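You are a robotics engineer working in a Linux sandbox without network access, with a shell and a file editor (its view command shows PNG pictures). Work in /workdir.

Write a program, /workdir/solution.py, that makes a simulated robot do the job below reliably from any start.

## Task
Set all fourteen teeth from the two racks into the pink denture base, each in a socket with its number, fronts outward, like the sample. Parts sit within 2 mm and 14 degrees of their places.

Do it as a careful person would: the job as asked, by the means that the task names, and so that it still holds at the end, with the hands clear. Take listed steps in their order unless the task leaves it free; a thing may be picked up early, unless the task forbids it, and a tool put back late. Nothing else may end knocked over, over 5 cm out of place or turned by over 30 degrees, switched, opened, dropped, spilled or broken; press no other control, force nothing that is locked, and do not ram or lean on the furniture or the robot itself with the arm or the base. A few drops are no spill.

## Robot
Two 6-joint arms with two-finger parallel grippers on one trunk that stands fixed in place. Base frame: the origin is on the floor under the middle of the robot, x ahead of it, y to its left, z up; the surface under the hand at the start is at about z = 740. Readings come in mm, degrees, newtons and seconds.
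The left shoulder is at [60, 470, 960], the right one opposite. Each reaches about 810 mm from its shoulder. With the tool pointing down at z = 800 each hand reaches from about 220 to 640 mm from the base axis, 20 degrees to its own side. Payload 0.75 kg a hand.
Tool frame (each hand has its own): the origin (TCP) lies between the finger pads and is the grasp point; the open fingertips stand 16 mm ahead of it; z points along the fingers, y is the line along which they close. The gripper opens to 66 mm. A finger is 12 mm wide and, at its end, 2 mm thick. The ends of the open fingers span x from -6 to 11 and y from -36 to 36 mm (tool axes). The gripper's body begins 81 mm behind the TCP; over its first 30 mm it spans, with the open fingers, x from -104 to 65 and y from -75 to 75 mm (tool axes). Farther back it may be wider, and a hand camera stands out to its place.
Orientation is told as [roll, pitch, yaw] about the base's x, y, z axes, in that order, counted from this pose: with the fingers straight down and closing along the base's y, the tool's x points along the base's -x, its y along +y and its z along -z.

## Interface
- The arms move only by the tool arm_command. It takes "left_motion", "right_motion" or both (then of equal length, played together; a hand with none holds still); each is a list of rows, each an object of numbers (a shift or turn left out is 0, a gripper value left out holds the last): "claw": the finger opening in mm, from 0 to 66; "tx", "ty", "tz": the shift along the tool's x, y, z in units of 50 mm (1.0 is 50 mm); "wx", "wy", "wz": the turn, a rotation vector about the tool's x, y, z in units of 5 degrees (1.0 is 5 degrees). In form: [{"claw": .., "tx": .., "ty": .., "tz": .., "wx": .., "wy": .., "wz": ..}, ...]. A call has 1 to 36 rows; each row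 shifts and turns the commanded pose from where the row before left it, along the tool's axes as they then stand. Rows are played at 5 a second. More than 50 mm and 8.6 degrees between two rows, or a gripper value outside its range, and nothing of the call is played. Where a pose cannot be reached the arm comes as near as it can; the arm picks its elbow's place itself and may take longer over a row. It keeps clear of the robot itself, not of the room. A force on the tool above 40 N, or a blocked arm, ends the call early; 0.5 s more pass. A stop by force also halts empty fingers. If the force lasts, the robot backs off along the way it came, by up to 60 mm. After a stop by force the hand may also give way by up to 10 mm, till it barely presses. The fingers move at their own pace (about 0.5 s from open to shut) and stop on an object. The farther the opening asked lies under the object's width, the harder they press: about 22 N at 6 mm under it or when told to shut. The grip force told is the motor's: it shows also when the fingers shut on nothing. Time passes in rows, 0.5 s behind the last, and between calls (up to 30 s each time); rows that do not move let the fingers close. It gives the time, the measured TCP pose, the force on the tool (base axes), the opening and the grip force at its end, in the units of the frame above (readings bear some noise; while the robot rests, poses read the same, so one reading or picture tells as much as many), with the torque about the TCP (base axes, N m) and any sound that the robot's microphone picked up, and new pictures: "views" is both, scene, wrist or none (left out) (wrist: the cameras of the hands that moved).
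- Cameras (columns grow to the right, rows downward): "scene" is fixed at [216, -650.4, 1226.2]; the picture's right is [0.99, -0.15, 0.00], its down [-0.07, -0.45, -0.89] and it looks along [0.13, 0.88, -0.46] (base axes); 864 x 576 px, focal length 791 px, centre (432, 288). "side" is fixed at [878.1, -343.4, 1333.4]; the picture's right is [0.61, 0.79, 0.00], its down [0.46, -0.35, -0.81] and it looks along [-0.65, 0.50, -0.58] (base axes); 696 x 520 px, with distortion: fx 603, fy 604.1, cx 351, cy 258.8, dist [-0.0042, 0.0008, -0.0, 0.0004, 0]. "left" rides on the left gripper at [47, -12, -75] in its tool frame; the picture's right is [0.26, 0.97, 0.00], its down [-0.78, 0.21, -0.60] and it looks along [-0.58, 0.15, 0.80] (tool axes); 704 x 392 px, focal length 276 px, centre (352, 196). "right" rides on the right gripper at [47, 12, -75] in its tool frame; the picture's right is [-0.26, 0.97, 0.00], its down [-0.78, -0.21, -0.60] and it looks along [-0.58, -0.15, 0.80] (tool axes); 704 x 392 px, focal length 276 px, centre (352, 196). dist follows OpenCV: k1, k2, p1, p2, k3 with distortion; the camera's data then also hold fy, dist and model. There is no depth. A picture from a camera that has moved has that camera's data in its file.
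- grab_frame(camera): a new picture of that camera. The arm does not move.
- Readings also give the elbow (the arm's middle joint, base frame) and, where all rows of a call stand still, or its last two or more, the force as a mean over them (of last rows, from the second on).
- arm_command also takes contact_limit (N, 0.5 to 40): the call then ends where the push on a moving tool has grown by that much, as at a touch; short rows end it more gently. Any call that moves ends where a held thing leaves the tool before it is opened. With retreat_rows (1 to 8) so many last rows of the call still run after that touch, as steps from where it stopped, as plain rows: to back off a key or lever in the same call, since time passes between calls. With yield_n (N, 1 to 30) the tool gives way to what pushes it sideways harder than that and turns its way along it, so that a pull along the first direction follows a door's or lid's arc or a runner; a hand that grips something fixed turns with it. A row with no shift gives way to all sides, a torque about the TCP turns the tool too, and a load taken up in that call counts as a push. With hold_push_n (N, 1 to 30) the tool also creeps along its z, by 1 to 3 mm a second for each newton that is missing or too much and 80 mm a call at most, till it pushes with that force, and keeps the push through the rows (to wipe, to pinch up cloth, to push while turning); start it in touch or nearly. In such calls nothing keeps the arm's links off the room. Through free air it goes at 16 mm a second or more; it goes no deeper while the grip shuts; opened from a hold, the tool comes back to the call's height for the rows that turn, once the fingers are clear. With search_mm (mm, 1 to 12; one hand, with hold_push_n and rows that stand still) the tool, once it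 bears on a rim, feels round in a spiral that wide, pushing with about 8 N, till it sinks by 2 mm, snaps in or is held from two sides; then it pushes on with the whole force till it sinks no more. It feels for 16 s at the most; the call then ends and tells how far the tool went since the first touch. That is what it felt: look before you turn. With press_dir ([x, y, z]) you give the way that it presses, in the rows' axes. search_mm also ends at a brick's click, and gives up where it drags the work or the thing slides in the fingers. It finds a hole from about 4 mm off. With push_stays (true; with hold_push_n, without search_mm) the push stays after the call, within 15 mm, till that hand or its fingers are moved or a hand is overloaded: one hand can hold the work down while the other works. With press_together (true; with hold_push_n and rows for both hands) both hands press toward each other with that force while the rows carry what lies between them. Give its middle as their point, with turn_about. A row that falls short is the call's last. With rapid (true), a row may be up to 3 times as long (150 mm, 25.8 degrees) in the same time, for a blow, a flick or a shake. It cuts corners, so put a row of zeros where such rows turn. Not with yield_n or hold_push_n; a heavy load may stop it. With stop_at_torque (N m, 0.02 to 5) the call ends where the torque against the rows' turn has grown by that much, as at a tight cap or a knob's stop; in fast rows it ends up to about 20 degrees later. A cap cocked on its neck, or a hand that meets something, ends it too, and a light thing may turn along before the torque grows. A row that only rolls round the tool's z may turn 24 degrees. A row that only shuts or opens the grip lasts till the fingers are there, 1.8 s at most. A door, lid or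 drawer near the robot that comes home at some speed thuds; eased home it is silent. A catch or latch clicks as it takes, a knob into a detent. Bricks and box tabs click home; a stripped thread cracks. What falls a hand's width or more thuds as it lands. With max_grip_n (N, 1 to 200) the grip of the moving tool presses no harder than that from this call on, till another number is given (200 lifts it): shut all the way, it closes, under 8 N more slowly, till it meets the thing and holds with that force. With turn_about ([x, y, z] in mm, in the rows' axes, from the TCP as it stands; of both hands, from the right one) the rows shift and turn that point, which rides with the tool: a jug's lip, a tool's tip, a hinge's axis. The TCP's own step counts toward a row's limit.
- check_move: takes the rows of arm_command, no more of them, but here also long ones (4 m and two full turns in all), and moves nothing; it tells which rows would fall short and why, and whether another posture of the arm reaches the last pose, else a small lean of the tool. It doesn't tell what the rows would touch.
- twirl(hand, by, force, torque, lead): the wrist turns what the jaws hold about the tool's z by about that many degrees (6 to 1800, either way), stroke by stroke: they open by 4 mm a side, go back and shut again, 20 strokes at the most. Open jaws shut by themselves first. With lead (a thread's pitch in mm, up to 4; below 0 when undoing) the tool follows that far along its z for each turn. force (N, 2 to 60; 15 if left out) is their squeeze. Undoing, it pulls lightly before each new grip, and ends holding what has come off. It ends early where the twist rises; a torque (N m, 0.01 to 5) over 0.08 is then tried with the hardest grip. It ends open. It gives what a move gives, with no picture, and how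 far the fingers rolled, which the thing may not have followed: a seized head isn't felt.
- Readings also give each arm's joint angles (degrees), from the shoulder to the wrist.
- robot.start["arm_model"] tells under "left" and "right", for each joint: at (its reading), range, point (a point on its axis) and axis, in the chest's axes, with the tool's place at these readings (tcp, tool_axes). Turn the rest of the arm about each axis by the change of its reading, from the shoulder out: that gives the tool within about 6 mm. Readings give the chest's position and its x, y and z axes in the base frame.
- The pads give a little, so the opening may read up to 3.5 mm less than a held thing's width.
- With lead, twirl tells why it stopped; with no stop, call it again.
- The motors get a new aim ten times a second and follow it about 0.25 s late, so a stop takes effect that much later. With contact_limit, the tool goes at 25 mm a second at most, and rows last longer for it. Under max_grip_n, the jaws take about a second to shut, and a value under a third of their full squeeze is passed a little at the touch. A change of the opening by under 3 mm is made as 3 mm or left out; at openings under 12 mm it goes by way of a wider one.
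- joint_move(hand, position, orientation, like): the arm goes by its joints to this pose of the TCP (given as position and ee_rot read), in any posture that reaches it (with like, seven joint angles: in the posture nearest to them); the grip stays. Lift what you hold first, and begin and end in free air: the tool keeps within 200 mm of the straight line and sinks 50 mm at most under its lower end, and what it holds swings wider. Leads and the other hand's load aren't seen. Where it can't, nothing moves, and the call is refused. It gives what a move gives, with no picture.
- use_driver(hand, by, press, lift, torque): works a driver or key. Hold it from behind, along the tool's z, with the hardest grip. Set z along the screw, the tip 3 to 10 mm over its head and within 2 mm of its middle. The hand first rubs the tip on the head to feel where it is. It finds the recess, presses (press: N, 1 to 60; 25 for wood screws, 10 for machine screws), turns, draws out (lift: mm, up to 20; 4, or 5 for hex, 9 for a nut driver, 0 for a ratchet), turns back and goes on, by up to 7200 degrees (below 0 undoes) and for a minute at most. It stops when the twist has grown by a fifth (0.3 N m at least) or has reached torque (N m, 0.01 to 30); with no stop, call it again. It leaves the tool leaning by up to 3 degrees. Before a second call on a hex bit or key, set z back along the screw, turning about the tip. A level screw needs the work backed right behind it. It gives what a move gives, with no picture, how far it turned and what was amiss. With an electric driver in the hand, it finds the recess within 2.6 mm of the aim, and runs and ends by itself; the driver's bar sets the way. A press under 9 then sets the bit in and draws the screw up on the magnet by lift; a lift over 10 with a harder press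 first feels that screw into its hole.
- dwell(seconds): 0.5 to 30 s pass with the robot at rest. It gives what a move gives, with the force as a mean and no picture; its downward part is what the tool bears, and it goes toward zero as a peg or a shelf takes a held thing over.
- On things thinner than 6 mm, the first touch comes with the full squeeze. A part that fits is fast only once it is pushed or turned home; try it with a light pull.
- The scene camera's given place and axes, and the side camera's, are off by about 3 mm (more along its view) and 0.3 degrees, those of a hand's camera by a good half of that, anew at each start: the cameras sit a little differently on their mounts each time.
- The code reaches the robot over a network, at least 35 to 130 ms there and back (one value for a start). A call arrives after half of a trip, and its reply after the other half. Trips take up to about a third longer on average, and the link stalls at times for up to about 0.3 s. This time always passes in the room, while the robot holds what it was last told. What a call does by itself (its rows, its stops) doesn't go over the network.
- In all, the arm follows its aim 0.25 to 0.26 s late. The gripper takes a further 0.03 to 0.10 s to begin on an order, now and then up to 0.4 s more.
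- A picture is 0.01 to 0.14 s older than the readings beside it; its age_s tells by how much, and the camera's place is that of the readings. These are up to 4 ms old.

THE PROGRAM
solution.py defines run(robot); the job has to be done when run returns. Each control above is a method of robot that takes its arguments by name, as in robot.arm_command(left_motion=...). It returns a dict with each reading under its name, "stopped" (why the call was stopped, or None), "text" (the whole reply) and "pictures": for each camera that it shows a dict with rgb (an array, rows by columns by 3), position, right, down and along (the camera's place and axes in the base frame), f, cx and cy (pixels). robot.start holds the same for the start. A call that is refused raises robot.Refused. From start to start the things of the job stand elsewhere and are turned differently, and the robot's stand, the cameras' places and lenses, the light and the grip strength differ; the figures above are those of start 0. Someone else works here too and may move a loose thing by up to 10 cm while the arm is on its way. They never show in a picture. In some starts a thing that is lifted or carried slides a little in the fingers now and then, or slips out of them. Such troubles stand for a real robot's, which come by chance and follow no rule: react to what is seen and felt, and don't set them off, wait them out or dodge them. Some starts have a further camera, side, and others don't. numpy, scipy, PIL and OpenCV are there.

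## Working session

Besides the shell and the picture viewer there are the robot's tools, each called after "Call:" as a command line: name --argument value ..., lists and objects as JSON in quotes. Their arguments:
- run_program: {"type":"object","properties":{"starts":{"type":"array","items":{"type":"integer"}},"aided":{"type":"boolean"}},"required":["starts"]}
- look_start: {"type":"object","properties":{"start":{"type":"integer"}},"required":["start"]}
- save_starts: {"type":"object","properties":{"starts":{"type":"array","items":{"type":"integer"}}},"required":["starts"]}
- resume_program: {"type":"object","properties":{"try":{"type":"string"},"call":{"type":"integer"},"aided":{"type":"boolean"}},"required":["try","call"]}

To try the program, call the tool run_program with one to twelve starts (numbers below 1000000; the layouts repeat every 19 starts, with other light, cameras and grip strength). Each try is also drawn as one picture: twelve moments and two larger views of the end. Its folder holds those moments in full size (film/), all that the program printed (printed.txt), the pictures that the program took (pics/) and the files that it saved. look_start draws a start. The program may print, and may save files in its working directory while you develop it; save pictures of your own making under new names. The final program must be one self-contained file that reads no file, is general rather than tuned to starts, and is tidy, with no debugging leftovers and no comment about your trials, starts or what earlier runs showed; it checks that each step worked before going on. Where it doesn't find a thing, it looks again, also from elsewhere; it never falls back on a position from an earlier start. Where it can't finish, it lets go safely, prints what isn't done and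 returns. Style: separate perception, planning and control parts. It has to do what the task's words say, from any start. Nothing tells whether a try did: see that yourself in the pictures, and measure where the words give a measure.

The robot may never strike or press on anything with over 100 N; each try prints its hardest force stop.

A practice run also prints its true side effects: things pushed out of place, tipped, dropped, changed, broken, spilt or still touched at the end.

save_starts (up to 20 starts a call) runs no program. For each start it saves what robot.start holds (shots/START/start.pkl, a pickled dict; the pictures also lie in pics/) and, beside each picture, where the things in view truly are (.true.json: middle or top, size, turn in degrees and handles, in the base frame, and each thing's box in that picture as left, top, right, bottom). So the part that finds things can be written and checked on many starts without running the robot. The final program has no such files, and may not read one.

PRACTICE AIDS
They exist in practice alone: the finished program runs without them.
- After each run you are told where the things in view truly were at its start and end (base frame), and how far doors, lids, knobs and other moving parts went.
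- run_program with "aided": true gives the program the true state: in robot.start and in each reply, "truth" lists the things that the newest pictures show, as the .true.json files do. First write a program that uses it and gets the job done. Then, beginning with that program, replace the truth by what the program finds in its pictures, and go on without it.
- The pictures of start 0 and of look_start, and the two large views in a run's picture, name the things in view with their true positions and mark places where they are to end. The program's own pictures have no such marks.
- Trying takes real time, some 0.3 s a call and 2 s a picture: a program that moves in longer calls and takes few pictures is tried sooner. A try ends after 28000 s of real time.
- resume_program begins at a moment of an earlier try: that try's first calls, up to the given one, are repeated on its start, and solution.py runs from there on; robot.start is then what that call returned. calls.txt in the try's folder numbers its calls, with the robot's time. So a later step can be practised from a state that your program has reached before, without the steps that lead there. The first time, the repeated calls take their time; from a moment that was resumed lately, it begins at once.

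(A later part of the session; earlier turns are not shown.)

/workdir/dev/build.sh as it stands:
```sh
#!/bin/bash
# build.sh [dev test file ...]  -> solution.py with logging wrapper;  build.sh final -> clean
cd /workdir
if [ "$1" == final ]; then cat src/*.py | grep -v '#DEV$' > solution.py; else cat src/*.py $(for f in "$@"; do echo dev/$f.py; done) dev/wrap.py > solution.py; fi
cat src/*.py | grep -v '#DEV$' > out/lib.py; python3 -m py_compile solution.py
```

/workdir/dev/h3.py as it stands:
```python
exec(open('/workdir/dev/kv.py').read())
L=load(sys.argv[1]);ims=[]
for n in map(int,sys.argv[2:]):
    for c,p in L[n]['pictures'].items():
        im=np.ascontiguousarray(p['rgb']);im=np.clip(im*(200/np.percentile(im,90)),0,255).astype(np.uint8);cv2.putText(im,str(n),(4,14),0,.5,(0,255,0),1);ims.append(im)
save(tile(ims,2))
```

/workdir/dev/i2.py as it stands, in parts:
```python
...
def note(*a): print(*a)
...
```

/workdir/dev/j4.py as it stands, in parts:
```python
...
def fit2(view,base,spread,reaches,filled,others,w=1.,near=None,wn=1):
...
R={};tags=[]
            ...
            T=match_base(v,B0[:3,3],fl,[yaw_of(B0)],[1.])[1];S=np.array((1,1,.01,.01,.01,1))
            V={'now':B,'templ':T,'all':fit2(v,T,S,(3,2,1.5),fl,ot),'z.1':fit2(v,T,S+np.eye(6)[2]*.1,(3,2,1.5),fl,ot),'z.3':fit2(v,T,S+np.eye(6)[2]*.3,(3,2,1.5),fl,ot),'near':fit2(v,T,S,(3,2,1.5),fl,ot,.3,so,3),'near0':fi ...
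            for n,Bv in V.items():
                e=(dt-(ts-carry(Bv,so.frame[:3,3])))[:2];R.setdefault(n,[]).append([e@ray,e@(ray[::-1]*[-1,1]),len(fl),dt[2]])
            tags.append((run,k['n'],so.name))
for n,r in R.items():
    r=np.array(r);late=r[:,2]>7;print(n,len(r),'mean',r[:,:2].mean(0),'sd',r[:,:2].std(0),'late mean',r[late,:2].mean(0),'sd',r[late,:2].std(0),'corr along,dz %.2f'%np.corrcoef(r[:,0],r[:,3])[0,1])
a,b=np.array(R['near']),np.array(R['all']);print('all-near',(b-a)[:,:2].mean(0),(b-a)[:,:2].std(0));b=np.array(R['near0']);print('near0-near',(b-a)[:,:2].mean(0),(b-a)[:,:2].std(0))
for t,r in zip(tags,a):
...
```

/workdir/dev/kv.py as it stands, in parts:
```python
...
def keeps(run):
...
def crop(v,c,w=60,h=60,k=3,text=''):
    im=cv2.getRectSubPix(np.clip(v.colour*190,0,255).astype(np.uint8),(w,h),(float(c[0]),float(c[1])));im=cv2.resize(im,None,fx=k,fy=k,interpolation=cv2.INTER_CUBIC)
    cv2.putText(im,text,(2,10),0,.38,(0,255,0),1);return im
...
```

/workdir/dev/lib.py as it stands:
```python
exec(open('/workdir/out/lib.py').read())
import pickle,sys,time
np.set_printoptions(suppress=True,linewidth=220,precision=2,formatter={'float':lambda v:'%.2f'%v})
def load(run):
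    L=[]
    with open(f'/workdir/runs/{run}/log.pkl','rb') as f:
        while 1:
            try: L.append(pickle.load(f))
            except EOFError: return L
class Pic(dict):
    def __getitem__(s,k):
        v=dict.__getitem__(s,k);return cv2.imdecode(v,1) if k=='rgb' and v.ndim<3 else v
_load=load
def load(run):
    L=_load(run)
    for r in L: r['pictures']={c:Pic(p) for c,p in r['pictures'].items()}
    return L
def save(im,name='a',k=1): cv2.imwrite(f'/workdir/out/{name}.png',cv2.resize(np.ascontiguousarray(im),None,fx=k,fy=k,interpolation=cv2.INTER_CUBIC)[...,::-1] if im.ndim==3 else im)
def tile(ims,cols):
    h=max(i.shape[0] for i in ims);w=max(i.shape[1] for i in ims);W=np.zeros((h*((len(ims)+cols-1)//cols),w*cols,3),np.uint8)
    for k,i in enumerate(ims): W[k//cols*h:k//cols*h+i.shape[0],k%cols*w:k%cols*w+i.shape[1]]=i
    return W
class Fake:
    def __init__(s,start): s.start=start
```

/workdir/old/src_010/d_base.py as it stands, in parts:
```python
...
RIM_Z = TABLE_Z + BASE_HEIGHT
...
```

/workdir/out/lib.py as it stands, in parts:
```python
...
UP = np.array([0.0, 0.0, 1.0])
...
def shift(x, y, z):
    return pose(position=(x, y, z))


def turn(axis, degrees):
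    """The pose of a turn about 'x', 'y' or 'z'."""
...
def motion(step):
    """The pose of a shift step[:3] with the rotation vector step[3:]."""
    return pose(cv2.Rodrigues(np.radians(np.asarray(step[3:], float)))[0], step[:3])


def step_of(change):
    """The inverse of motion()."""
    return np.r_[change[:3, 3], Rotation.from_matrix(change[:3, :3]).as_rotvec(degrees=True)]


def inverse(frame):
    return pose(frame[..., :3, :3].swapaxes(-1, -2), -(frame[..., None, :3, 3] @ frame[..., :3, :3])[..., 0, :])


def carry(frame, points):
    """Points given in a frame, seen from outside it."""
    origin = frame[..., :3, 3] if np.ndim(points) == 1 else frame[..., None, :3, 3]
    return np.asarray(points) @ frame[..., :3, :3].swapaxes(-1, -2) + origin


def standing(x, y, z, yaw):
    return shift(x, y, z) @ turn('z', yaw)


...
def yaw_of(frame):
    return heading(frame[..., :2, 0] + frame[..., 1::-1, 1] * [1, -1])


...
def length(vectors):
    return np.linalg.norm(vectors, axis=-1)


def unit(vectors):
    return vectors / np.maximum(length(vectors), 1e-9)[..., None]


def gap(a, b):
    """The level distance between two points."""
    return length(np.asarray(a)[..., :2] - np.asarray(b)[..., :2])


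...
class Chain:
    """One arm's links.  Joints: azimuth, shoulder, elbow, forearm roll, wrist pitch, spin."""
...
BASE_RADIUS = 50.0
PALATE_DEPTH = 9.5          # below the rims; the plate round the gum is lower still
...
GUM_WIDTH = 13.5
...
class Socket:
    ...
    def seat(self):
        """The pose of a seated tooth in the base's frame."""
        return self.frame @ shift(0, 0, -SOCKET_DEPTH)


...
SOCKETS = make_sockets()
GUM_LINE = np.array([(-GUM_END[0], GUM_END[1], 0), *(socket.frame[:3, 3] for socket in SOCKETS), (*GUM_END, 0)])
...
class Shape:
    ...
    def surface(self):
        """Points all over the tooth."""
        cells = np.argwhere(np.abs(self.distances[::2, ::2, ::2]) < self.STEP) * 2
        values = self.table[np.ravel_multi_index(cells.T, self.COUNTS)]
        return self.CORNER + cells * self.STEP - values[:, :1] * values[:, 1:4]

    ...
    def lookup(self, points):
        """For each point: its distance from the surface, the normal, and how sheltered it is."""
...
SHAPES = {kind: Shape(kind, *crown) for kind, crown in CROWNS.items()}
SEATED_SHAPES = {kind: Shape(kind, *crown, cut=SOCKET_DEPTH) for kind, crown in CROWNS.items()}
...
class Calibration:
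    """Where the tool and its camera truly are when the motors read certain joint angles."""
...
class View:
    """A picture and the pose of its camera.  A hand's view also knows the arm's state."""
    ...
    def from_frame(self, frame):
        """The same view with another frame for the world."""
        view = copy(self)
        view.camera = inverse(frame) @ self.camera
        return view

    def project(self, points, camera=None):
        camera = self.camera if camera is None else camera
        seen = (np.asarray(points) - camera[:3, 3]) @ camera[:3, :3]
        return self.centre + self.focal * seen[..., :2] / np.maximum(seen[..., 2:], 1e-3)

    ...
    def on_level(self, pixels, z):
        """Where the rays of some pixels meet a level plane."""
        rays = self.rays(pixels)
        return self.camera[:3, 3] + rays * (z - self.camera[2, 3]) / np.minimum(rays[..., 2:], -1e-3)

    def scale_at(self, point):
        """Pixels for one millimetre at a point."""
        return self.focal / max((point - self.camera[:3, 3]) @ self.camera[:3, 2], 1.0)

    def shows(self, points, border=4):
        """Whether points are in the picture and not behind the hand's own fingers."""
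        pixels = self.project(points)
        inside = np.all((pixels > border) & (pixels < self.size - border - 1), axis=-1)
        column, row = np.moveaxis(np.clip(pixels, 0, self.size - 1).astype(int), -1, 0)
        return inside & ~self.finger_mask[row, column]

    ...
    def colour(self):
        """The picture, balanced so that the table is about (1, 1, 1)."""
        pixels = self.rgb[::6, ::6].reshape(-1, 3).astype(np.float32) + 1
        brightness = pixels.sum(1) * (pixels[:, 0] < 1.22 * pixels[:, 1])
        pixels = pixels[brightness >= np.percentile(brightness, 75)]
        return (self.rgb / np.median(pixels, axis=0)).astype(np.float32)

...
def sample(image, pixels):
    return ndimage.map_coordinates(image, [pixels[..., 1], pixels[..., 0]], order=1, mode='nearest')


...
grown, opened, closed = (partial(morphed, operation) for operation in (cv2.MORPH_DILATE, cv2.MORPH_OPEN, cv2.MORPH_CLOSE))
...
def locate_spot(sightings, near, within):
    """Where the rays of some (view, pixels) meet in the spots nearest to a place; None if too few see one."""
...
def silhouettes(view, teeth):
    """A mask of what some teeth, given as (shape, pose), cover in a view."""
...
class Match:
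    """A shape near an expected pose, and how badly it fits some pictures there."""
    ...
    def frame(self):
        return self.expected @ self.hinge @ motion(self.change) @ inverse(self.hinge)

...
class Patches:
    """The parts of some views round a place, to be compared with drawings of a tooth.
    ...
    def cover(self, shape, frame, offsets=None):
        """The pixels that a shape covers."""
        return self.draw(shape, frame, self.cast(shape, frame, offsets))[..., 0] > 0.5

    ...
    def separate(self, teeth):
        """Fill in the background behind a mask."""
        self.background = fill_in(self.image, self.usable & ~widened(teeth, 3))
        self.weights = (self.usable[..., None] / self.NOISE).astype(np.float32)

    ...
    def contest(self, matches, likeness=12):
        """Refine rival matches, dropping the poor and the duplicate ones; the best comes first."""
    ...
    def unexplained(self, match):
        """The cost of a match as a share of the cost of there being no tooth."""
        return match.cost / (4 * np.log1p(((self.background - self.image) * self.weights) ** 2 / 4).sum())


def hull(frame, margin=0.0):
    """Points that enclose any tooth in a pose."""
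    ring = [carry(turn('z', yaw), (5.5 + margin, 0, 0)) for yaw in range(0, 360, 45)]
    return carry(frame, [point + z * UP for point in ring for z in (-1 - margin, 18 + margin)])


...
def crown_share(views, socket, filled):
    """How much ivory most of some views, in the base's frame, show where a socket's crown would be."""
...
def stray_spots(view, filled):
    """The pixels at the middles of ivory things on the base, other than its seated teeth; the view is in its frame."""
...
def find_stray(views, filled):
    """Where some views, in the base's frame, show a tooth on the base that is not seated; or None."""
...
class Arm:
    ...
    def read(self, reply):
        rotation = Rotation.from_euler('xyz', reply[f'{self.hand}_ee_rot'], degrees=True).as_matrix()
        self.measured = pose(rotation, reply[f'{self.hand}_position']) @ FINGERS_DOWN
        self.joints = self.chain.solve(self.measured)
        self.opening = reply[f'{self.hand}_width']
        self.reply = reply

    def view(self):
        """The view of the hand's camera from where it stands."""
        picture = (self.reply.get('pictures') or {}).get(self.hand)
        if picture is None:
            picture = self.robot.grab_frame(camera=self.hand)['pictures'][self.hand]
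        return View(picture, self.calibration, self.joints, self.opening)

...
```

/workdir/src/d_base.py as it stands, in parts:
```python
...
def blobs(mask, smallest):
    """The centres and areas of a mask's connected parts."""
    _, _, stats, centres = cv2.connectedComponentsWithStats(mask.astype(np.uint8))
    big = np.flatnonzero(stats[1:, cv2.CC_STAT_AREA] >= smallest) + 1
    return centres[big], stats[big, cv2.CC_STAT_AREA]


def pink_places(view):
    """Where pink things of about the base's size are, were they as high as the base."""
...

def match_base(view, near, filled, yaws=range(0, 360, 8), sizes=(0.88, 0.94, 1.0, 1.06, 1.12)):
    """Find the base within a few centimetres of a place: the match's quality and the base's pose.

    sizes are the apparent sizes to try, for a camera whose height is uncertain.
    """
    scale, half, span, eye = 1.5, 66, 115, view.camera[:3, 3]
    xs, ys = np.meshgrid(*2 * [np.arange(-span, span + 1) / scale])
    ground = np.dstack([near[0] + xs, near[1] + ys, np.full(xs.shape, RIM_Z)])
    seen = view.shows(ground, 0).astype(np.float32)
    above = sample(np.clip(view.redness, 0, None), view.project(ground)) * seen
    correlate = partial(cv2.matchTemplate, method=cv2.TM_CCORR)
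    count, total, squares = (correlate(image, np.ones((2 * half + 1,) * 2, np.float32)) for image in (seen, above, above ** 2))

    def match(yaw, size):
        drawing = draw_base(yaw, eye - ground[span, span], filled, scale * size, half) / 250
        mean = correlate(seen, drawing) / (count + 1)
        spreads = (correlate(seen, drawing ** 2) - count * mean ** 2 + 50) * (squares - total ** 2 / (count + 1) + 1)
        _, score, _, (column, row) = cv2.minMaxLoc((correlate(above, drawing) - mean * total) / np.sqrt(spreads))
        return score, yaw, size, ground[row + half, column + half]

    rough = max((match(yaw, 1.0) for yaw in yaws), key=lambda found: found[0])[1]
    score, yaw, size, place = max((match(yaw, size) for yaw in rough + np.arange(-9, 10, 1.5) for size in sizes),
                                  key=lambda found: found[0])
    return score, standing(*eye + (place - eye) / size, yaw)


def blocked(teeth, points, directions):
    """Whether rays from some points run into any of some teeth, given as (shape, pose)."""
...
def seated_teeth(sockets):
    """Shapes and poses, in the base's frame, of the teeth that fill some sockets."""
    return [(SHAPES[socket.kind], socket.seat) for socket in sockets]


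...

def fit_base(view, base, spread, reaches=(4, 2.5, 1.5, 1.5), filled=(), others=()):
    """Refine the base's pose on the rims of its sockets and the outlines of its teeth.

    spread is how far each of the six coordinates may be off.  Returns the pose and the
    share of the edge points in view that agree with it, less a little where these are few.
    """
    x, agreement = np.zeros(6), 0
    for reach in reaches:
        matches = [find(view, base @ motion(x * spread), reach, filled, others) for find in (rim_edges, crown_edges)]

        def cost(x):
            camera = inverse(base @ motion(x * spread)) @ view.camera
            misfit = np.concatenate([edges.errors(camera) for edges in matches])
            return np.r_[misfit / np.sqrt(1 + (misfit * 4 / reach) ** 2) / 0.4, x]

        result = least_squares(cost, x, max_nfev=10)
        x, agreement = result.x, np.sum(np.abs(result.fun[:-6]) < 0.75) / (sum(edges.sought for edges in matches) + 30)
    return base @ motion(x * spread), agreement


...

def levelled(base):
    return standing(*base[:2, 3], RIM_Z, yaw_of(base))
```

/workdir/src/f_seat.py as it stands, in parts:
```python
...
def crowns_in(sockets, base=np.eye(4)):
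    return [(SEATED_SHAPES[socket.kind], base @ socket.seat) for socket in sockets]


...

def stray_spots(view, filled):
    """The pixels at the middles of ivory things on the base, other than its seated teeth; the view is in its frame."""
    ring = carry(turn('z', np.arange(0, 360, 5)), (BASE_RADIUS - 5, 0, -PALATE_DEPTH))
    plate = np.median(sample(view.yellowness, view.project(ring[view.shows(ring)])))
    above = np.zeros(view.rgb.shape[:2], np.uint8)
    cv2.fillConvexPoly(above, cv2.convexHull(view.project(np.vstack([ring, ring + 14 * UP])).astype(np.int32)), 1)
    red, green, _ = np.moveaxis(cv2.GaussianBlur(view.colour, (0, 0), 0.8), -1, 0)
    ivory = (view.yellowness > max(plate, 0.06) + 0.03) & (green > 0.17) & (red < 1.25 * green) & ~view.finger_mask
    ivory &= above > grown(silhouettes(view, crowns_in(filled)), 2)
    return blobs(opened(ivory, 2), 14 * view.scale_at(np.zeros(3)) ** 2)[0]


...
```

```bash
cd /workdir; python3 - <<'EOF'
s=open('dev/j4.py').read()
s=s.replace("tags.append((run,k['n'],so.name))","tags.append((run,k['n'],so.name));G.append((run+k['views'][0]['hand'],ray,dt[:2],(ts-carry(V['near'],so.frame[:3,3]))[:2],dt[2],so.kind))").replace("R={};","R={};G=[];")
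s=s.replace("V={'now':B,'templ':T,'all':fit2(v,T,S,(3,2,1.5),fl,ot),'z.1':fit2(v,T,S+np.eye(6)[2]*.1,(3,2,1.5),fl,ot),'z.3':fit2(v,T,S+np.eye(6)[2]*.3,(3,2,1.5),fl,ot),","V={").replace(",'near0':fit2(v,T,S,(3,2,1.5),fl,ot,.6)}","}")
s=s[:s.index("a,b=np.array(R['near'])")]+"""
names=sorted({g[0] for g in G});A=[]
for g in G:
    for ax in(0,1):
        r=np.zeros(2*len(names)+2);r[2*names.index(g[0])+ax]=1;r[-2]=g[1][ax];r[-1]=(g[1][::-1]*[-1,1])[ax];A.append(r)
A=np.array(A)
for nm,i in(('tooth',2),('socket',3)):
    y=np.concatenate([g[i] for g in G]);x=np.linalg.lstsq(A,y,rcond=None)[0];e=(y-A@x);print(nm,x[-2:],'resid',e.std(),'se',e.std()*np.sqrt(np.diag(np.linalg.inv(A.T@A))[-2:]))
for kind in SHAPES: q=np.array([[(g[2]-g[3])@g[1],g[4]] for g in G if g[5]==kind]);print(kind,len(q),q.mean(0),q.std(0))
"""
open('dev/j6.py','w').write(s)
EOF
export OMP_NUM_THREADS=1; time python3 dev/j6.py 013_start{1,2,4,6,7,12}
```

```text
near 49 mean [-0.51 0.14] sd [0.66 0.50] late mean [-0.68 -0.14] sd [0.81 0.48] corr along,dz -0.40
tooth [-0.50 -0.16] resid 0.46679864120658476 se [0.09 0.09]
socket [0.03 -0.14] resid 0.32308261392700194 se [0.06 0.06]
central incisor 6 [-0.74 -0.22] [0.58 0.30]
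lateral incisor 8 [-0.60 -0.49] [0.42 0.52]
canine 8 [-0.48 0.01] [0.83 0.42]
premolar 13 [-0.14 -0.16] [0.61 0.52]
molar 14 [-0.71 0.19] [0.59 0.65]
real	0m11.942s
user	0m11.341s
sys	0m0.464s
```

```bash
cd /workdir; python3 - <<'EOF'
s=open('src/d_base.py').read()
a=s.index('def fit_base');b=s.index('def levelled')
s=s[:a]+'''def fit_base(view, base, spread, reaches, filled=(), others=(), focus=(0, 0)):
    """Refine the base's pose on the rims of its sockets and the outlines of its teeth, most closely round a focus.

    spread is how far each of the six coordinates may be off.  Returns the pose and the
    share of the edge points in view that agree with it, less a little where these are few.
    """
    x, agreement = np.zeros(6), 0
    for reach in reaches:
        matches = [find(view, base @ motion(x * spread), reach, filled, others) for find in (rim_edges, crown_edges)]
        weights = np.concatenate([trust * (1 + 3 * np.exp(-(gap(edges.points, focus) / 8) ** 2))
                                  for edges, trust in zip(matches, (0.8, 0.25))])

        def misfit(x):
            camera = inverse(base @ motion(x * spread)) @ view.camera
            errors = np.concatenate([edges.errors(camera) for edges in matches])
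            return errors / np.sqrt(1 + (errors * 4 / reach) ** 2)

        x = least_squares(lambda x: np.r_[weights * misfit(x), x], x, max_nfev=10).x
        agreement = np.sum(np.abs(misfit(x)) < 0.3) / (sum(edges.sought for edges in matches) + 30)
    return base @ motion(x * spread), agreement


def sight_base(view, near, within):
    """The empty base's pose as a view shows it, whether or not its camera is calibrated, and how well it agrees."""
    fits = [fit_base(view, match_base(view, place, (), sizes=(0.88, 0.94, 1.0, 1.06, 1.12))[1], (25, 25, 25, 18, 18, 18), (5, 3, 2, 1.5, 1.5))
            for place in pink_places(view) if gap(place, near) < within]
    return max(fits, key=lambda fit: fit[1], default=(None, 0))


def track_base(view, base, filled, others=(), focus=(0, 0)):
    """The base's pose in a calibrated view; None if it is not about where it was."""
    likeness, rough = match_base(view, base[:3, 3], filled, [yaw_of(base)])
    found, agreement = fit_base(view, rough, (1, 1, 0.05, 0.01, 0.01, 1), (3, 2, 1.5), filled, others, focus)
    change = step_of(inverse(base) @ found)
    note('sight', '%.2f %.2f' % (likeness, agreement), change)  #DEV
    return found if (likeness > 0.74 or agreement > 0.25) and length(change[:2]) < 12 and abs(change[5]) < 9 else None


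'''+s[b:]
s=s.replace("yaws=range(0, 360, 8), sizes=(0.88, 0.94, 1.0, 1.06, 1.12)):","yaws=range(0, 360, 8), sizes=(1.0,)):")
open('src/d_base.py','w').write(s)
EOF
dev/build.sh; cat > dev/j7.py <<'EOF'
exec(open('/workdir/dev/kv.py').read())
S={s.name:s for s in SOCKETS};out=[]
for run in sys.argv[1:]:
  L,K,ch=keeps(run)
  for k in K:
    if k['tag']=='inspect':
      f=[S[n] for n in k['filled']];V=[]
      for v,b in zip(k['v'],k['bases']):
          v=v();B=track_base(v,levelled(b),f)
          if B is None: print('lost',run,v.n);continue
          tb=[t for t in L[v.n]['truth'] if 'base' in t['name']]
          T=[(t['name'],carry(inverse(standing(*tb[0]['centre'][:2],RIM_Z,tb[0]['yaw'])),t['centre']),t['tilt']) for t in L[v.n]['truth'] if t['name'] in SHAPES] if tb else []
          V.append(dict(p=dict(L[v.n]['pictures']['left' if v.calibration.chain.shoulder[1]>0 else 'right']),cal=v.calibration,j=v.joints,o=v.opening,B=B,n=v.n,T=[t for t in T if length(t[1][:2])<56]))
      out.append((run,k['filled'],V))
for o in out:
    for d in o[2]: d['cal']=(d['cal'].chain.__dict__,d['cal'].nominal_mount,d['cal'].values)
pickle.dump(out,open('/workdir/out/insp.pkl','wb'))
EOF
cat > dev/insp.py <<'EOF'
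exec(open('/workdir/dev/kv.py').read())
S={s.name:s for s in SOCKETS}
def inspections():
    for run,fl,V in pickle.load(open('/workdir/out/insp.pkl','rb')):
        out=[]
        for d in V:
            ch=Chain.__new__(Chain);ch.__dict__=d['cal'][0];c=Calibration(ch,d['cal'][1]);c.values=d['cal'][2];v=View(Pic(d['p']),c,d['j'],d['o']).from_frame(d['B']);v.n=d['n'];v.T=d['T'];out.append(v)
        if out:
            T=sum([v.T for v in out],[]);seated=[s for s in SOCKETS if any(gap(t[1],s.frame[:3,3])<2.2 and t[1][2]<RIM_Z*0+2.6 and t[2]<8 for t in T)]
            astray=[t for t in out[0].T if not any(gap(t[1],s.frame[:3,3])<2.2 and t[1][2]<2.6 and t[2]<8 for s in SOCKETS) and t[1][2]>-25]
            yield run,[S[n] for n in fl],out,seated,astray
EOF
cat > dev/j8.py <<'EOF'
exec(open('/workdir/dev/insp.py').read())
ims=[]
for run,f,V,seated,astray in inspections():
    sh=[crown_share(V[:3],s,f) for s in SOCKETS];st=[stray_spots(v,f) for v in V];fs=find_stray(V,f)
    odd=[(s.name,'F' if s in f else 'e','seated' if s in seated else 'no',round(float(x),2)) for s,x in zip(SOCKETS,sh) if (s in seated and not x>0.75) or (s not in seated and x>0.35)]
    if odd or astray or fs is not None: print(run[9:],V[0].n,len(f),odd,[len(x) for x in st],fs,[(t[0][:3],t[1].round(),t[2]) for t in astray])
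    for v,x in zip(V,st):
        if len(x) and not astray and len(ims)<24 and (fs is not None):
            c=v.project(np.zeros(3));c[1]=max(c[1],100);im=crop(v,c,260,200,1,'%s %d'%(run[9:],v.n))
            for p in x: cv2.circle(im,tuple((p-c+[130,100]).astype(int)),9,(0,255,255),1)
            ims.append(im)
if ims: save(tile(ims,6))
EOF
export OMP_NUM_THREADS=1; time python3 dev/j7.py 013_start{1,2,4,6,7,12} && python3 dev/j8.py
```

```text
1 151 1 [('2 right', 'F', 'seated', 0.7)] [2, 2] None []
1 265 2 [('3 right', 'F', 'seated', 0.72)] [3, 3, 2, 1, 4] [44.11 2.19 -6.26] []
2 431 11 [('5 left', 'F', 'no', 0.91)] [0, 1, 1, 1, 2] [-8.38 10.08 -3.21] [('pre', array([-9.00, 10.00, -6.00]), 84), ('pre', array([-23.00, -2.00, 2.00]), 14)]
2 593 13 [('2 right', 'F', 'seated', 0.71), ('7 right', 'F', 'no', 0.86)] [1, 1, 0, 0, 1] [19.96 17.91 6.11] [('mol', array([25.00, 17.00, 4.00]), 58)]
2 621 14 [('7 right', 'F', 'no', 0.48)] [1, 1, 1, 1, 1] [24.14 24.83 5.08] [('mol', array([25.00, 23.00, 4.00]), 81)]
4 185 1 [('7 left', 'F', 'no', 0.89)] [2, 3, 0, 0, 2] [-21.94 16.75 9.38] [('mol', array([-25.00, 17.00, 4.00]), 17)]
4 444 3 [('7 left', 'F', 'seated', 0.74), ('6 right', 'F', 'seated', 0.63)] [0, 0] None []
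4 504 5 [('5 right', 'F', 'seated', 0.69)] [0, 1] None []
6 115 1 [] [2, 3, 2, 2, 2] [37.32 -2.21 -0.80] []
6 147 2 [] [3, 3, 3, 1, 4] [25.54 -27.74 -4.91] []
6 253 6 [] [3, 4, 3, 1, 4] [25.44 -26.53 -5.21] []
6 284 7 [] [4, 1, 2, 1, 2] [-5.06 37.27 -6.69] []
6 315 8 [] [1, 4] [0.18 35.11 -9.59] []
6 335 9 [] [3, 3, 2, 2, 2] [-14.28 28.53 -8.84] []
6 364 10 [] [1, 2, 3, 2, 1] [-14.94 30.45 -5.99] []
6 395 11 [] [2, 4, 2, 1, 1] [-15.23 35.46 -2.68] []
6 423 12 [] [4, 3, 3, 2, 0] [-18.02 37.80 -8.01] []
6 494 13 [] [2, 5, 2, 2, 3] [-10.80 36.29 0.26] []
6 503 13 [] [2, 5, 2, 2, 4] [-11.79 34.85 -1.13] []
6 546 13 [] [3, 3, 3, 2, 2] [-18.71 30.47 -10.19] []
7 169 2 [('5 left', 'F', 'seated', 0.7)] [0, 1] None []
7 201 3 [('5 left', 'F', 'seated', 0.65), ('4 left', 'F', 'seated', 0.69)] [0, 1] None []
7 260 5 [('5 left', 'F', 'seated', 0.67)] [0, 1] None []
12 208 1 [('2 right', 'F', 'seated', 0.67)] [2, 1, 1, 0, 0] [37.28 -18.90 8.14] []
12 429 7 [('1 right', 'F', 'seated', 0.72)] [0, 0] None []
12 490 8 [('3 left', 'F', 'seated', 0.75)] [0, 2, 0] None []
real	0m42.252s
user	0m40.760s
sys	0m0.710s
```

View /workdir/out/a.png

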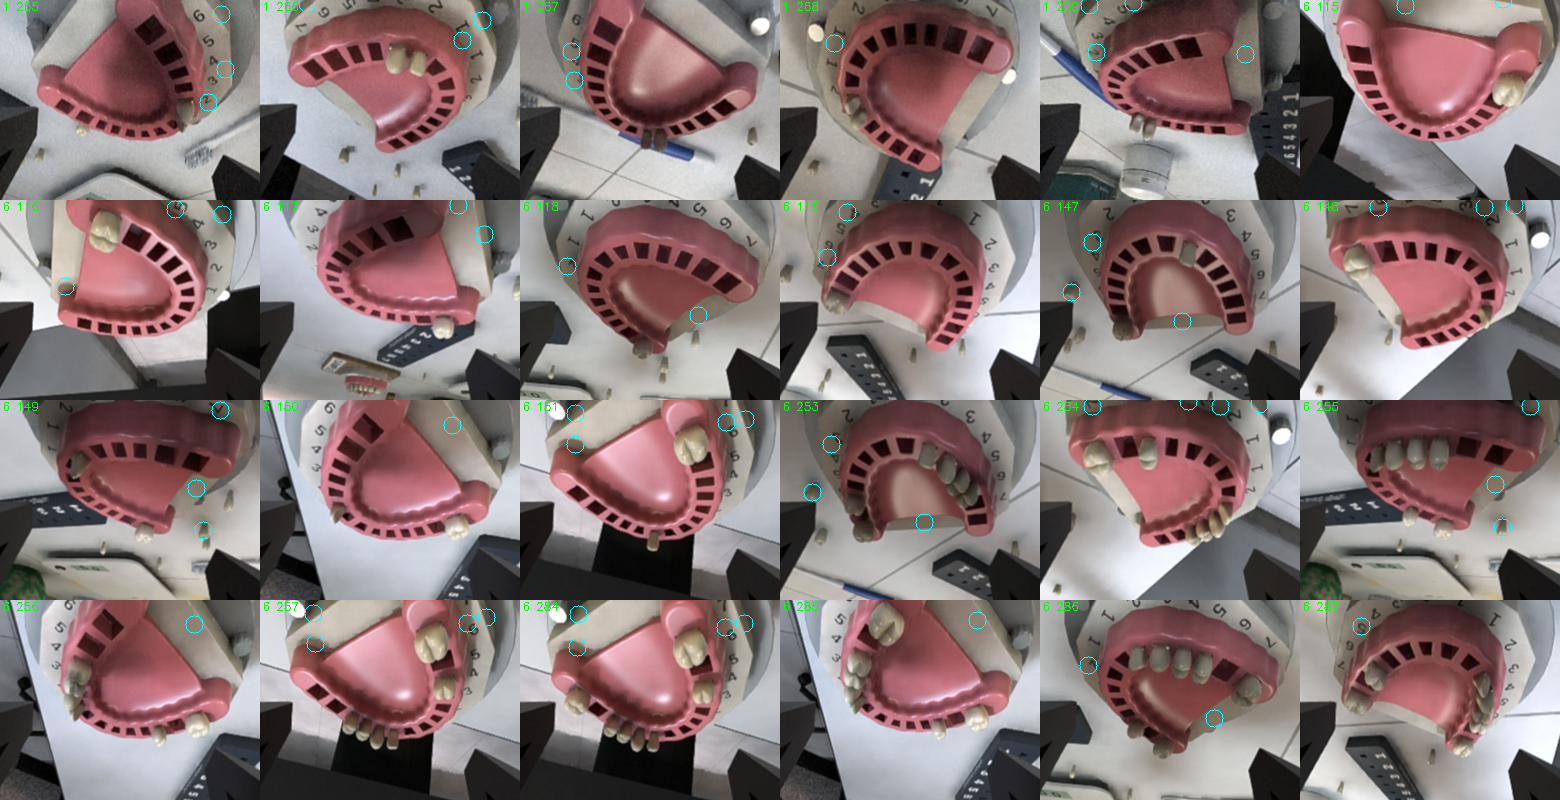

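```bash
cd /workdir; python3 - <<'EOF'
s=open('src/f_seat.py').read()
a=s.index('def stray_spots')
s=s[:a]+'''def stray_spots(view, filled, on_plate):
    """The pixels at the middles of ivory things on the base, other than its seated teeth; the view is in its frame.

    The plate round the gum is nearly the colour of a tooth, so spots on it mean little.
    """
    ring = carry(turn('z', np.arange(0, 360, 5)), (BASE_RADIUS - 5, 0, -PALATE_DEPTH))
    rounds = (GUM_LINE[:, None] + carry(turn('z', np.arange(0, 360, 45)), (GUM_WIDTH / 2 - 1.5, 0, -1))).reshape(-1, 3)
    outline = np.vstack([ring, ring + 14 * UP] if on_plate else [rounds, rounds - 7 * UP])
    within = np.zeros(view.rgb.shape[:2], np.uint8)
    cv2.fillConvexPoly(within, cv2.convexHull(view.project(outline).astype(np.int32)), 1)
    if not on_plate:
        within &= closed(view.pink, round(7 * view.scale_at(np.zeros(3))))
    plate = np.median(sample(view.yellowness, view.project(ring[view.shows(ring)])))
    red, green, _ = np.moveaxis(cv2.GaussianBlur(view.colour, (0, 0), 0.8), -1, 0)
    ivory = (view.yellowness > max(plate, 0.06) + 0.03) & (green > 0.17) & (red < 1.25 * green) & ~view.finger_mask
    ivory &= within > grown(silhouettes(view, crowns_in(filled)), 2)
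    return blobs(opened(ivory, 2), 12 * view.scale_at(np.zeros(3)) ** 2)[0]


def find_strays(views, filled, on_plate=False):
    """Where some views, in the base's frame, show teeth on the base that are not seated."""
    sightings, places = [(view, stray_spots(view, filled, on_plate)) for view in views], []
    for view, pixels in sightings:
        for place in view.on_level(pixels, 0):
            for within in (12, 5):
                place = None if place is None else locate_spot(sightings, place, within)
            if place is not None and abs(place[2]) < 16 and all(length(place - other) > 8 for other in places):
                places.append(place)
    return places
'''
open('src/f_seat.py','w').write(s)
EOF
dev/build.sh; cat > dev/j8.py <<'EOF'
exec(open('/workdir/dev/insp.py').read())
def seatfit(views,socket,filled):
    shape, others = SEATED_SHAPES[socket.kind], crowns_in(other for other in filled if other is not socket)
    patches = Patches(views, hull(socket.frame @ shift(0, 0, -1), 0.5), others, slack=0.4)
    guess = Match(shape, socket.seat, shift(0, 0, 4), (0.3, 0.3, 2, 4, 4, 4))
    starts = [replace(guess, change=np.eye(6)[2] * height) for height in (0, 3)]
    patches.separate(np.any([patches.cover(shape, start.frame) for start in starts], axis=0))
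    m=patches.contest(starts, 0)[0];return m,patches.unexplained(m)
G=[]
for run,f,V,seated,astray in inspections():
    st=[stray_spots(v,f,False) for v in V];fs=find_strays(V,f)
    if astray or any(map(len,st)): print(run[9:],V[0].n,len(f),[len(x) for x in st],fs,[(t[0][:3],t[1].round(),t[2]) for t in astray])
    for s in f:
        if s is f[-1] or s not in seated:
            m,u=seatfit(V[:2],s,f);r=np.r_[u,m.change,np.abs(m.offsets).max()]
            if s in seated: G.append(r)
            else: print('   bad',s.name,r)
G=np.array(G);print(np.percentile(G,[0,5,50,95,100],axis=0))
EOF
export OMP_NUM_THREADS=1; time python3 dev/j8.py
```

```text
2 431 11 [0, 1, 1, 1, 1] [array([-8.38, 10.08, -3.21])] [('pre', array([-9.00, 10.00, -6.00]), 84), ('pre', array([-23.00, -2.00, 2.00]), 14)]
   bad 5 left [0.34 0.14 0.82 1.53 -2.62 -9.29 -0.71 0.31]
   bad 4 left [0.87 -0.09 0.26 0.14 1.86 6.91 6.67 0.66]
2 593 13 [1, 0, 0, 0, 0] [] [('mol', array([25.00, 17.00, 4.00]), 58)]
   bad 7 right [0.40 -0.48 -0.00 0.41 8.41 10.92 4.73 0.48]
2 621 14 [0, 1, 1, 0, 0] [array([27.50, 23.69, -1.76])] [('mol', array([25.00, 23.00, 4.00]), 81)]
   bad 7 right [0.85 0.06 0.76 0.63 5.56 1.54 -3.82 0.58]
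4 185 1 [0, 1, 0, 0, 0] [] [('mol', array([-25.00, 17.00, 4.00]), 17)]
   bad 7 left [0.41 -0.04 1.11 1.02 7.39 2.34 -9.96 1.59]
   bad 5 left [0.51 0.06 0.62 -0.13 7.38 3.92 -6.76 0.59]
6 494 13 [0, 0, 0, 1, 1] [array([4.45, -24.70, 4.25])] []
6 503 13 [0, 0, 0, 1, 1] [array([4.46, -24.81, 4.19])] []
6 546 13 [0, 0, 0, 0, 1] [] []
[[0.13 -0.82 -0.66 -0.35 -2.16 -3.24 -5.25 0.06]
 [0.16 -0.38 -0.31 -0.09 -2.01 -2.48 -4.24 0.10]
 [0.22 -0.02 0.15 0.35 1.95 0.52 -0.62 0.32]
 [0.42 0.25 0.73 1.14 6.50 4.04 3.26 0.73]
 [0.54 0.39 0.83 1.57 10.60 6.01 6.68 1.23]]
real	1m1.129s
user	0m59.500s
sys	0m0.541s
```

```bash
cd /workdir; cat > dev/j9.py <<'EOF'
exec(open('/workdir/dev/insp.py').read())
ims=[];want={(431,'5 left'),(593,'7 right'),(185,'7 left'),(169,'5 left'),(402,'1 left'),(401,'1 left'),(494,'1 left')}
for run,f,V,seated,astray in inspections():
    for s in f:
        if (V[0].n,s.name) in want:
            row=[]
            for v in V[:5]:
                c=v.project(carry(s.frame,(0,0,4)));im=crop(v,c,70,64,4,'%s %d %s'%(run[9:],v.n,s.name));m=silhouettes(v,crowns_in([s]))
                P=np.round(((v.project(carry(s.seat,SEATED_SHAPES[s.kind].surface))-c)+[35,32])*32).astype(np.int32);cv2.polylines(im,[cv2.convexHull(P)],True,(0,255,255),1,cv2.LINE_AA,3);row.append(im)
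            ims+=row+[row[0]*0]*(5-len(row))
save(tile(ims,5))
EOF
export OMP_NUM_THREADS=1; python3 dev/j9.py
```

```text
(no output)
```

View /workdir/out/a.png

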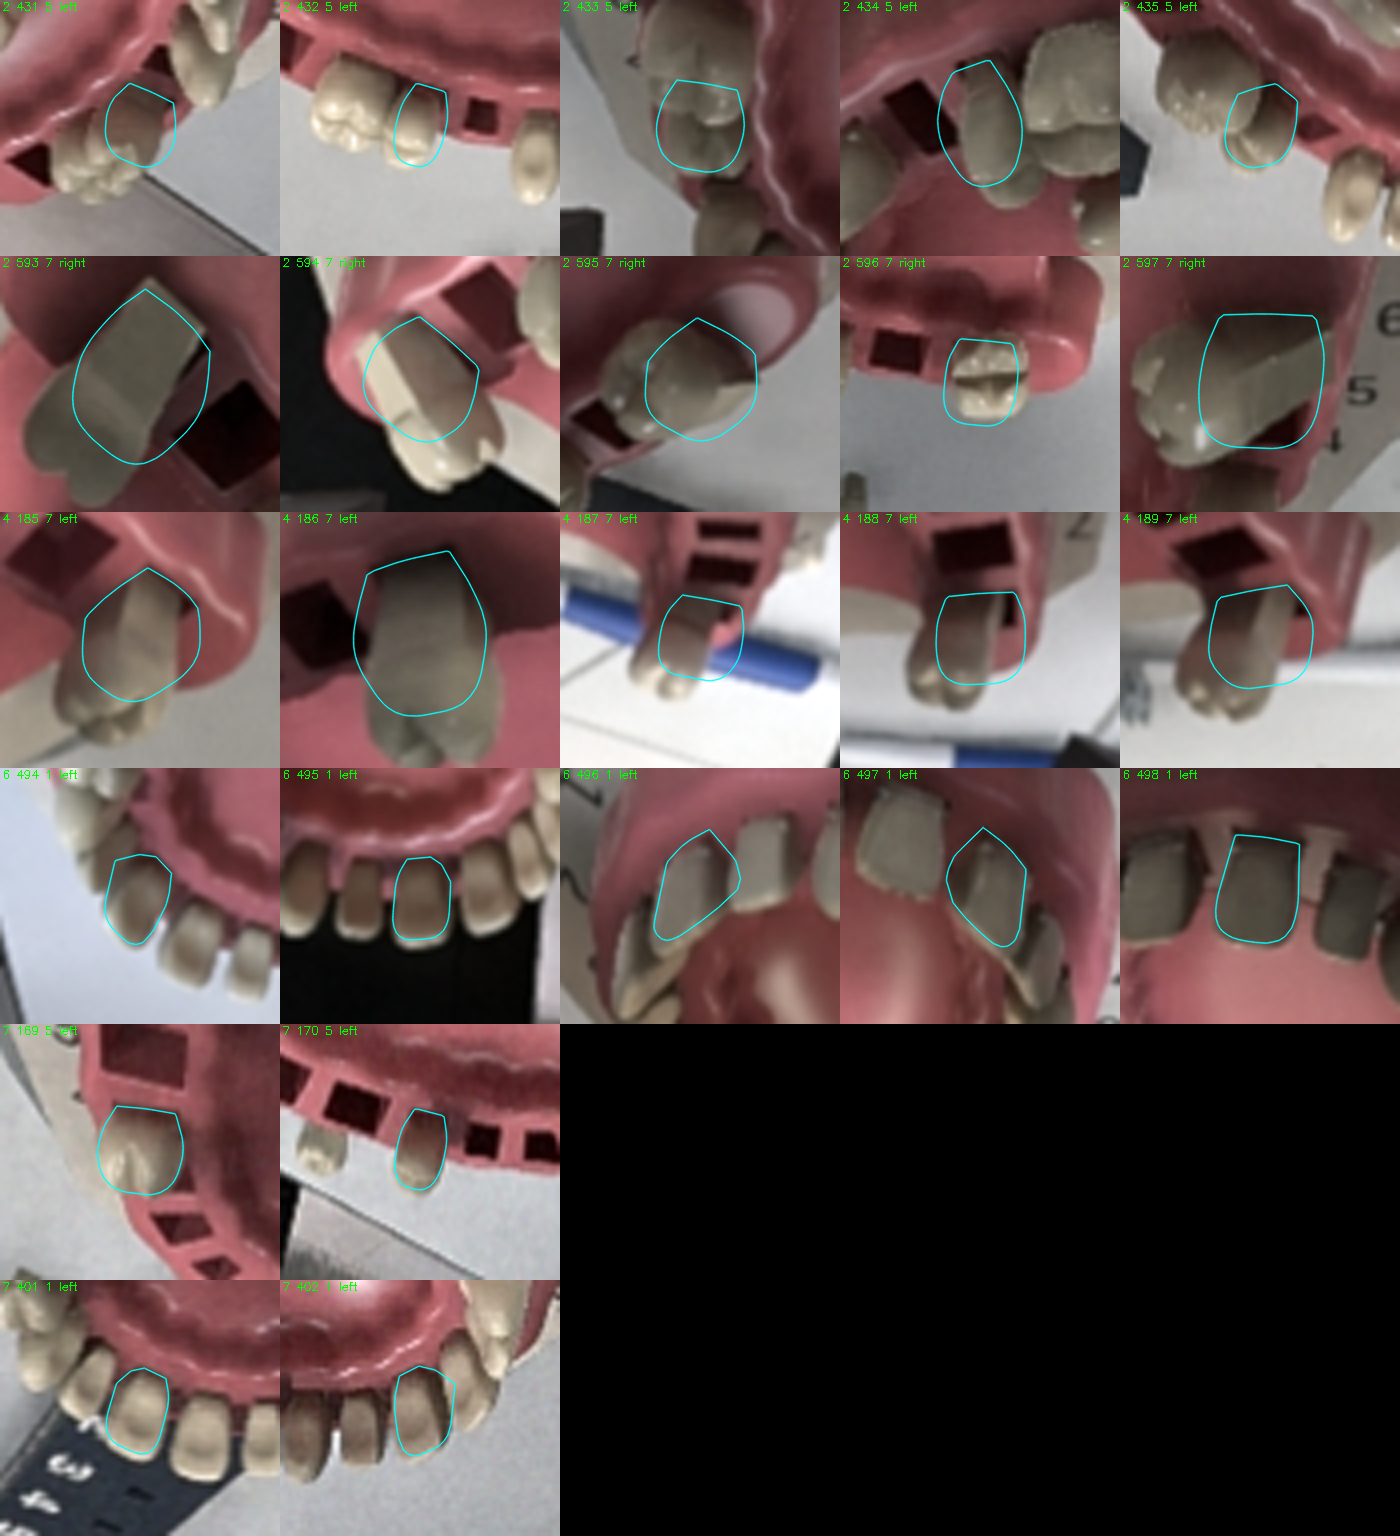

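```bash
cd /workdir; cat > dev/j10.py <<'EOF'
exec(open('/workdir/dev/insp.py').read())
H=np.arange(-3.5,6.1,.25)
def prof(view,socket,filled,dz=0):
    eye=view.camera[:3,3];shape,seat=SHAPES[socket.kind],socket.seat@shift(0,0,dz);rest=seated_teeth([s for s in filled if s is not socket])
    crown=shape.surface[shape.surface[:,2]>12];spots,faces=carry(seat,crown),shape.lookup(crown)[:,1:4]@seat[:3,:3].T;rays=unit(spots-eye)
    up=unit(UP-rays*rays[:,2:]);o=np.flatnonzero((np.abs((faces*rays).sum(1))<.15)&((faces*up).sum(1)>.6))
    spots,faces,rays=spots[o],faces[o],rays[o]
    free=~(blocked(rest,spots+faces,rays)|blocked(rest,spots+faces,-rays)|blocked([(shape,seat)],spots+faces,rays)|blocked([(shape,seat)],spots+faces,-rays))&view.shows(spots+3*UP)&view.shows(spots)&(rays[:,2]>-.9)
    if free.sum()<4: return None
    px=view.project(spots[free][:,None]+H[:,None]*UP)
    F=np.stack([sample(view.colour[...,c],px) for c in range(3)],-1);Lg=np.log(F+.05)
    f=np.stack([.25*Lg[...,1],Lg[...,1]-Lg[...,2],.5*(Lg[...,0]-Lg[...,1])],-1)
    f=ndimage.gaussian_filter1d(f,2,axis=1,order=1,mode='nearest')
    return length(f.mean(0)),length(f).mean(0)
R={0:[],-2.5:[]};ps=[]
for run,f,V,seated,astray in inspections():
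    for s in f:
        for dz in (0,-2.5) if s in seated else (0,):
            P=[p for p in (prof(v,s,f,dz) for v in V) if p is not None]
            h=[H[p[0].argmax()] for p in P]
            if s in seated: R[dz].append(h);ps.append((run,V[0].n,s.name,dz,[p[0] for p in P]))
            else: print('bad',run,V[0].n,s.name,h);ps.append((run,V[0].n,s.name,9,[p[0] for p in P]))
for dz,r in R.items():
    a=np.concatenate(r);print(dz,len(r),'views',np.bincount([len(x) for x in r]),np.histogram(a,[-4,-2,-1,0,.5,1,1.5,2,3,4,7])[0])
pickle.dump(ps,open('/workdir/out/ps.pkl','wb'))
EOF
export OMP_NUM_THREADS=1; time python3 dev/j10.py
```

```text
bad 013_start2 431 5 left [np.float64(1.75), np.float64(0.5), np.float64(-0.25), np.float64(-0.25), np.float64(0.75)]
bad 013_start2 431 4 left [np.float64(-2.5), np.float64(3.25), np.float64(-1.5), np.float64(-0.75), np.float64(-2.75)]
bad 013_start2 593 7 right [np.float64(-1.0), np.float64(4.25), np.float64(-1.75), np.float64(-0.75), np.float64(-2.75)]
bad 013_start2 621 7 right [np.float64(-3.0), np.float64(-0.25), np.float64(-1.0), np.float64(1.75)]
bad 013_start4 185 7 left [np.float64(5.0), np.float64(4.75), np.float64(-0.5), np.float64(-1.5), np.float64(-2.5)]
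bad 013_start4 621 5 left [np.float64(-3.0), np.float64(2.5), np.float64(-2.25), np.float64(2.0), np.float64(-0.25)]
0 419 views [  1  60 194  35  59  70] [ 22   7 103 242 397 213  78  44  11  22]
-2.5 419 views [  0  56 199  34  53  77] [ 22  15  29   5   7   4  16 318 610 127]
real	0m11.771s
user	0m11.094s
sys	0m0.358s
```

```bash
cd /workdir; cat > dev/j11.py <<'EOF'
import pickle,numpy as np
ps=pickle.load(open('/workdir/out/ps.pkl','rb'));H=np.arange(-3.5,6.1,.25);np.set_printoptions(precision=2,suppress=True,linewidth=200)
def score(p,lo,hi):
    pk=np.r_[False,(p[1:-1]>=p[:-2])&(p[1:-1]>=p[2:]),False]&(H>=lo)&(H<=hi);return (p*pk).max()/p.max()
for lo,hi,th in((-.5,1.75,.99),(-.5,1.75,.7),(-.5,1.75,.5),(-.75,2,.7),(-.5,2,.7),(-.5,2,.5)):
    out=[]
    for dz in(0,-2.5,9):
        S=[np.array([score(p,lo,hi)>th for p in r[4]]) for r in ps if r[3]==dz];many=[s for s in S if len(s)>=4]
        out.append('%s per view %.2f first2 %.2f  many(%d) ok %d'%(dz,np.concatenate(S).mean(),np.mean([s[:2].all() for s in S if len(s)>=2]),len(many),sum(s.mean()>.5 for s in many)))
    print(lo,hi,th,' | '.join(out))
for r in ps:
    s=np.array([score(p,-.5,2) for p in r[4]])
    if r[3]==0 and len(s)>=3 and (s>.7).mean()<=.5 or r[3]==9: print(r[:4],s,np.array([H[p.argmax()] for p in r[4]]))
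import collections
d=collections.defaultdict(list)
for r in ps:
    if r[3]==0: d[r[2][0]]+=[H[p.argmax()] for p in r[4]]
print({k:np.percentile(v,[10,50,90]) for k,v in sorted(d.items())})
EOF
python3 dev/j11.py
```

```text
-0.5 1.75 0.99 0 per view 0.89 first2 0.84  many(129) ok 121 | -2.5 per view 0.04 first2 0.00  many(130) ok 0 | 9 per view 0.31 first2 0.17  many(6) ok 1
-0.5 1.75 0.7 0 per view 0.93 first2 0.90  many(129) ok 126 | -2.5 per view 0.08 first2 0.01  many(130) ok 0 | 9 per view 0.41 first2 0.33  many(6) ok 2
-0.5 1.75 0.5 0 per view 0.96 first2 0.93  many(129) ok 128 | -2.5 per view 0.15 first2 0.02  many(130) ok 3 | 9 per view 0.55 first2 0.33  many(6) ok 3
-0.75 2 0.7 0 per view 0.96 first2 0.93  many(129) ok 129 | -2.5 per view 0.11 first2 0.02  many(130) ok 2 | 9 per view 0.55 first2 0.33  many(6) ok 3
-0.5 2 0.7 0 per view 0.95 first2 0.92  many(129) ok 129 | -2.5 per view 0.10 first2 0.02  many(130) ok 1 | 9 per view 0.48 first2 0.33  many(6) ok 2
-0.5 2 0.5 0 per view 0.97 first2 0.96  many(129) ok 129 | -2.5 per view 0.17 first2 0.04  many(130) ok 5 | 9 per view 0.62 first2 0.33  many(6) ok 3
('013_start2', 431, '5 left', 9) [1. 1. 1. 1. 1.] [ 1.75  0.5  -0.25 -0.25  0.75]
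('013_start2', 431, '2 left', 0) [0. 1. 0.] [-0.75 -0.25 -1.  ]
('013_start2', 431, '4 left', 9) [0.05 0.63 0.01 0.54 0.24] [-2.5   3.25 -1.5  -0.75 -2.75]
('013_start2', 593, '7 right', 9) [0.   0.98 0.24 0.   0.82] [-1.    4.25 -1.75 -0.75 -2.75]
('013_start2', 621, '7 right', 9) [0.88 1.   0.   1.  ] [-3.   -0.25 -1.    1.75]
('013_start4', 185, '7 left', 9) [0.99 0.16 1.   0.28 0.37] [ 5.    4.75 -0.5  -1.5  -2.5 ]
('013_start4', 621, '5 left', 9) [0.64 0.   0.59 1.   1.  ] [-3.    2.5  -2.25  2.   -0.25]
{'1': array([0.5 , 1.25, 1.8 ]), '2': array([-0.5 ,  0.5 ,  1.25]), '3': array([0.  , 0.75, 1.75]), '4': array([0.  , 0.75, 1.75]), '5': array([0.  , 0.75, 2.  ]), '6': array([0.  , 0.5 , 1.25]), '7': array([-0.25,  0.25,  1.  ])}
```

```bash
cd /workdir; grep -E "examined" runs/013_start1/out.txt | cut -c1-150 | grep -E "\[59[0-9]" ; cat dev/h8.py; export OMP_NUM_THREADS=1; python3 dev/h8.py 013_start1 46
```

```text
#43 t127 examined premolar [597.7 361.2 748.9] yaw 74 tilt 0 3 u 0.42 lead 1.04 dz 1.1 | TRUE premola d[-1.7 -1.2 -0.9] yaw -107 tilt 0
#44 t148 examined premolar [597.6 360.8 748.0] yaw 77 tilt 0 4 u 0.31 lead 1.11 dz -1.2 | TRUE premola d[-1.6 -0.8 -0.0] yaw -107 tilt 0
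#45 t172 examined premolar [598.1 361.0 747.8] yaw 73 tilt 0 5 u 0.34 lead 1.07 dz -1.2 | TRUE canine d[13.9 -114.0 1.2] yaw -93 tilt 0
#46 t202 examined premolar [597.9 361.0 748.2] yaw 72 tilt 0 6 u 0.31 lead 1.08 dz -0.8 | TRUE premola d[-1.9 -1.0 -0.2] yaw -107 tilt 0
#279 t1025 examined premolar [597.2 360.8 749.2] yaw 76 tilt 0 3 u 0.42 lead 1.09 dz 1.2 | TRUE premola d[-1.2 -0.8 -1.2] yaw -107 tilt 0
#280 t1046 examined premolar [597.1 360.4 748.0] yaw 76 tilt 0 4 u 0.30 lead 1.14 dz -1.2 | TRUE premola d[-1.1 -0.4 -0.0] yaw -107 tilt 0
#281 t1070 examined premolar [597.5 360.8 748.2] yaw 76 tilt 0 5 u 0.35 lead 1.11 dz -1.2 | TRUE premola d[-104.5 -154.8 -0.2] yaw 95 tilt 0
#282 t1099 examined premolar [597.1 360.7 748.3] yaw 76 tilt 0 6 u 0.32 lead 1.10 dz -0.8 | TRUE premola d[-1.1 -0.7 -0.3] yaw -107 tilt 0
exec(open('/workdir/dev/kv.py').read())
L,K,ch=keeps(sys.argv[1]);ims=[]
for k in K:
    if k['tag']=='examine' and k['n'] in map(int,sys.argv[2:]):
        V=[v() for v in k['v']];row=[]
        for v in V:
            c=v.project(k['place']);im=crop(v,c,64,64,3,'%d'%v.n)
            for p in ivory_spots(v):
                q=(p-c)*3+96
                if abs(q).max()<400: cv2.circle(im,(int(q[0]),int(q[1])),2,(255,0,0),-1)
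            row.append(im)
        ims.append(np.hstack(row))
save(tile(ims,1))
```

View /workdir/out/a.png

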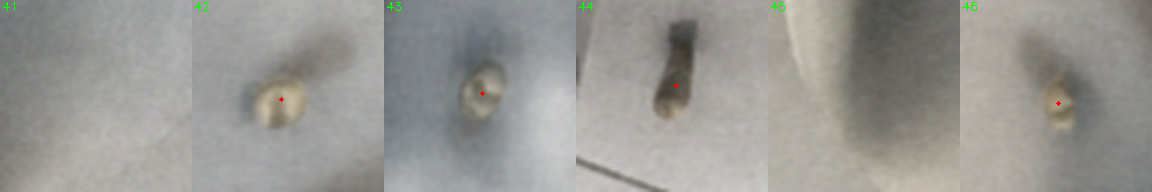

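```bash
cd /workdir; export OMP_NUM_THREADS=1; python3 dev/h3.py 013_start1 41 44 45 46
```

```text
(no output)
```

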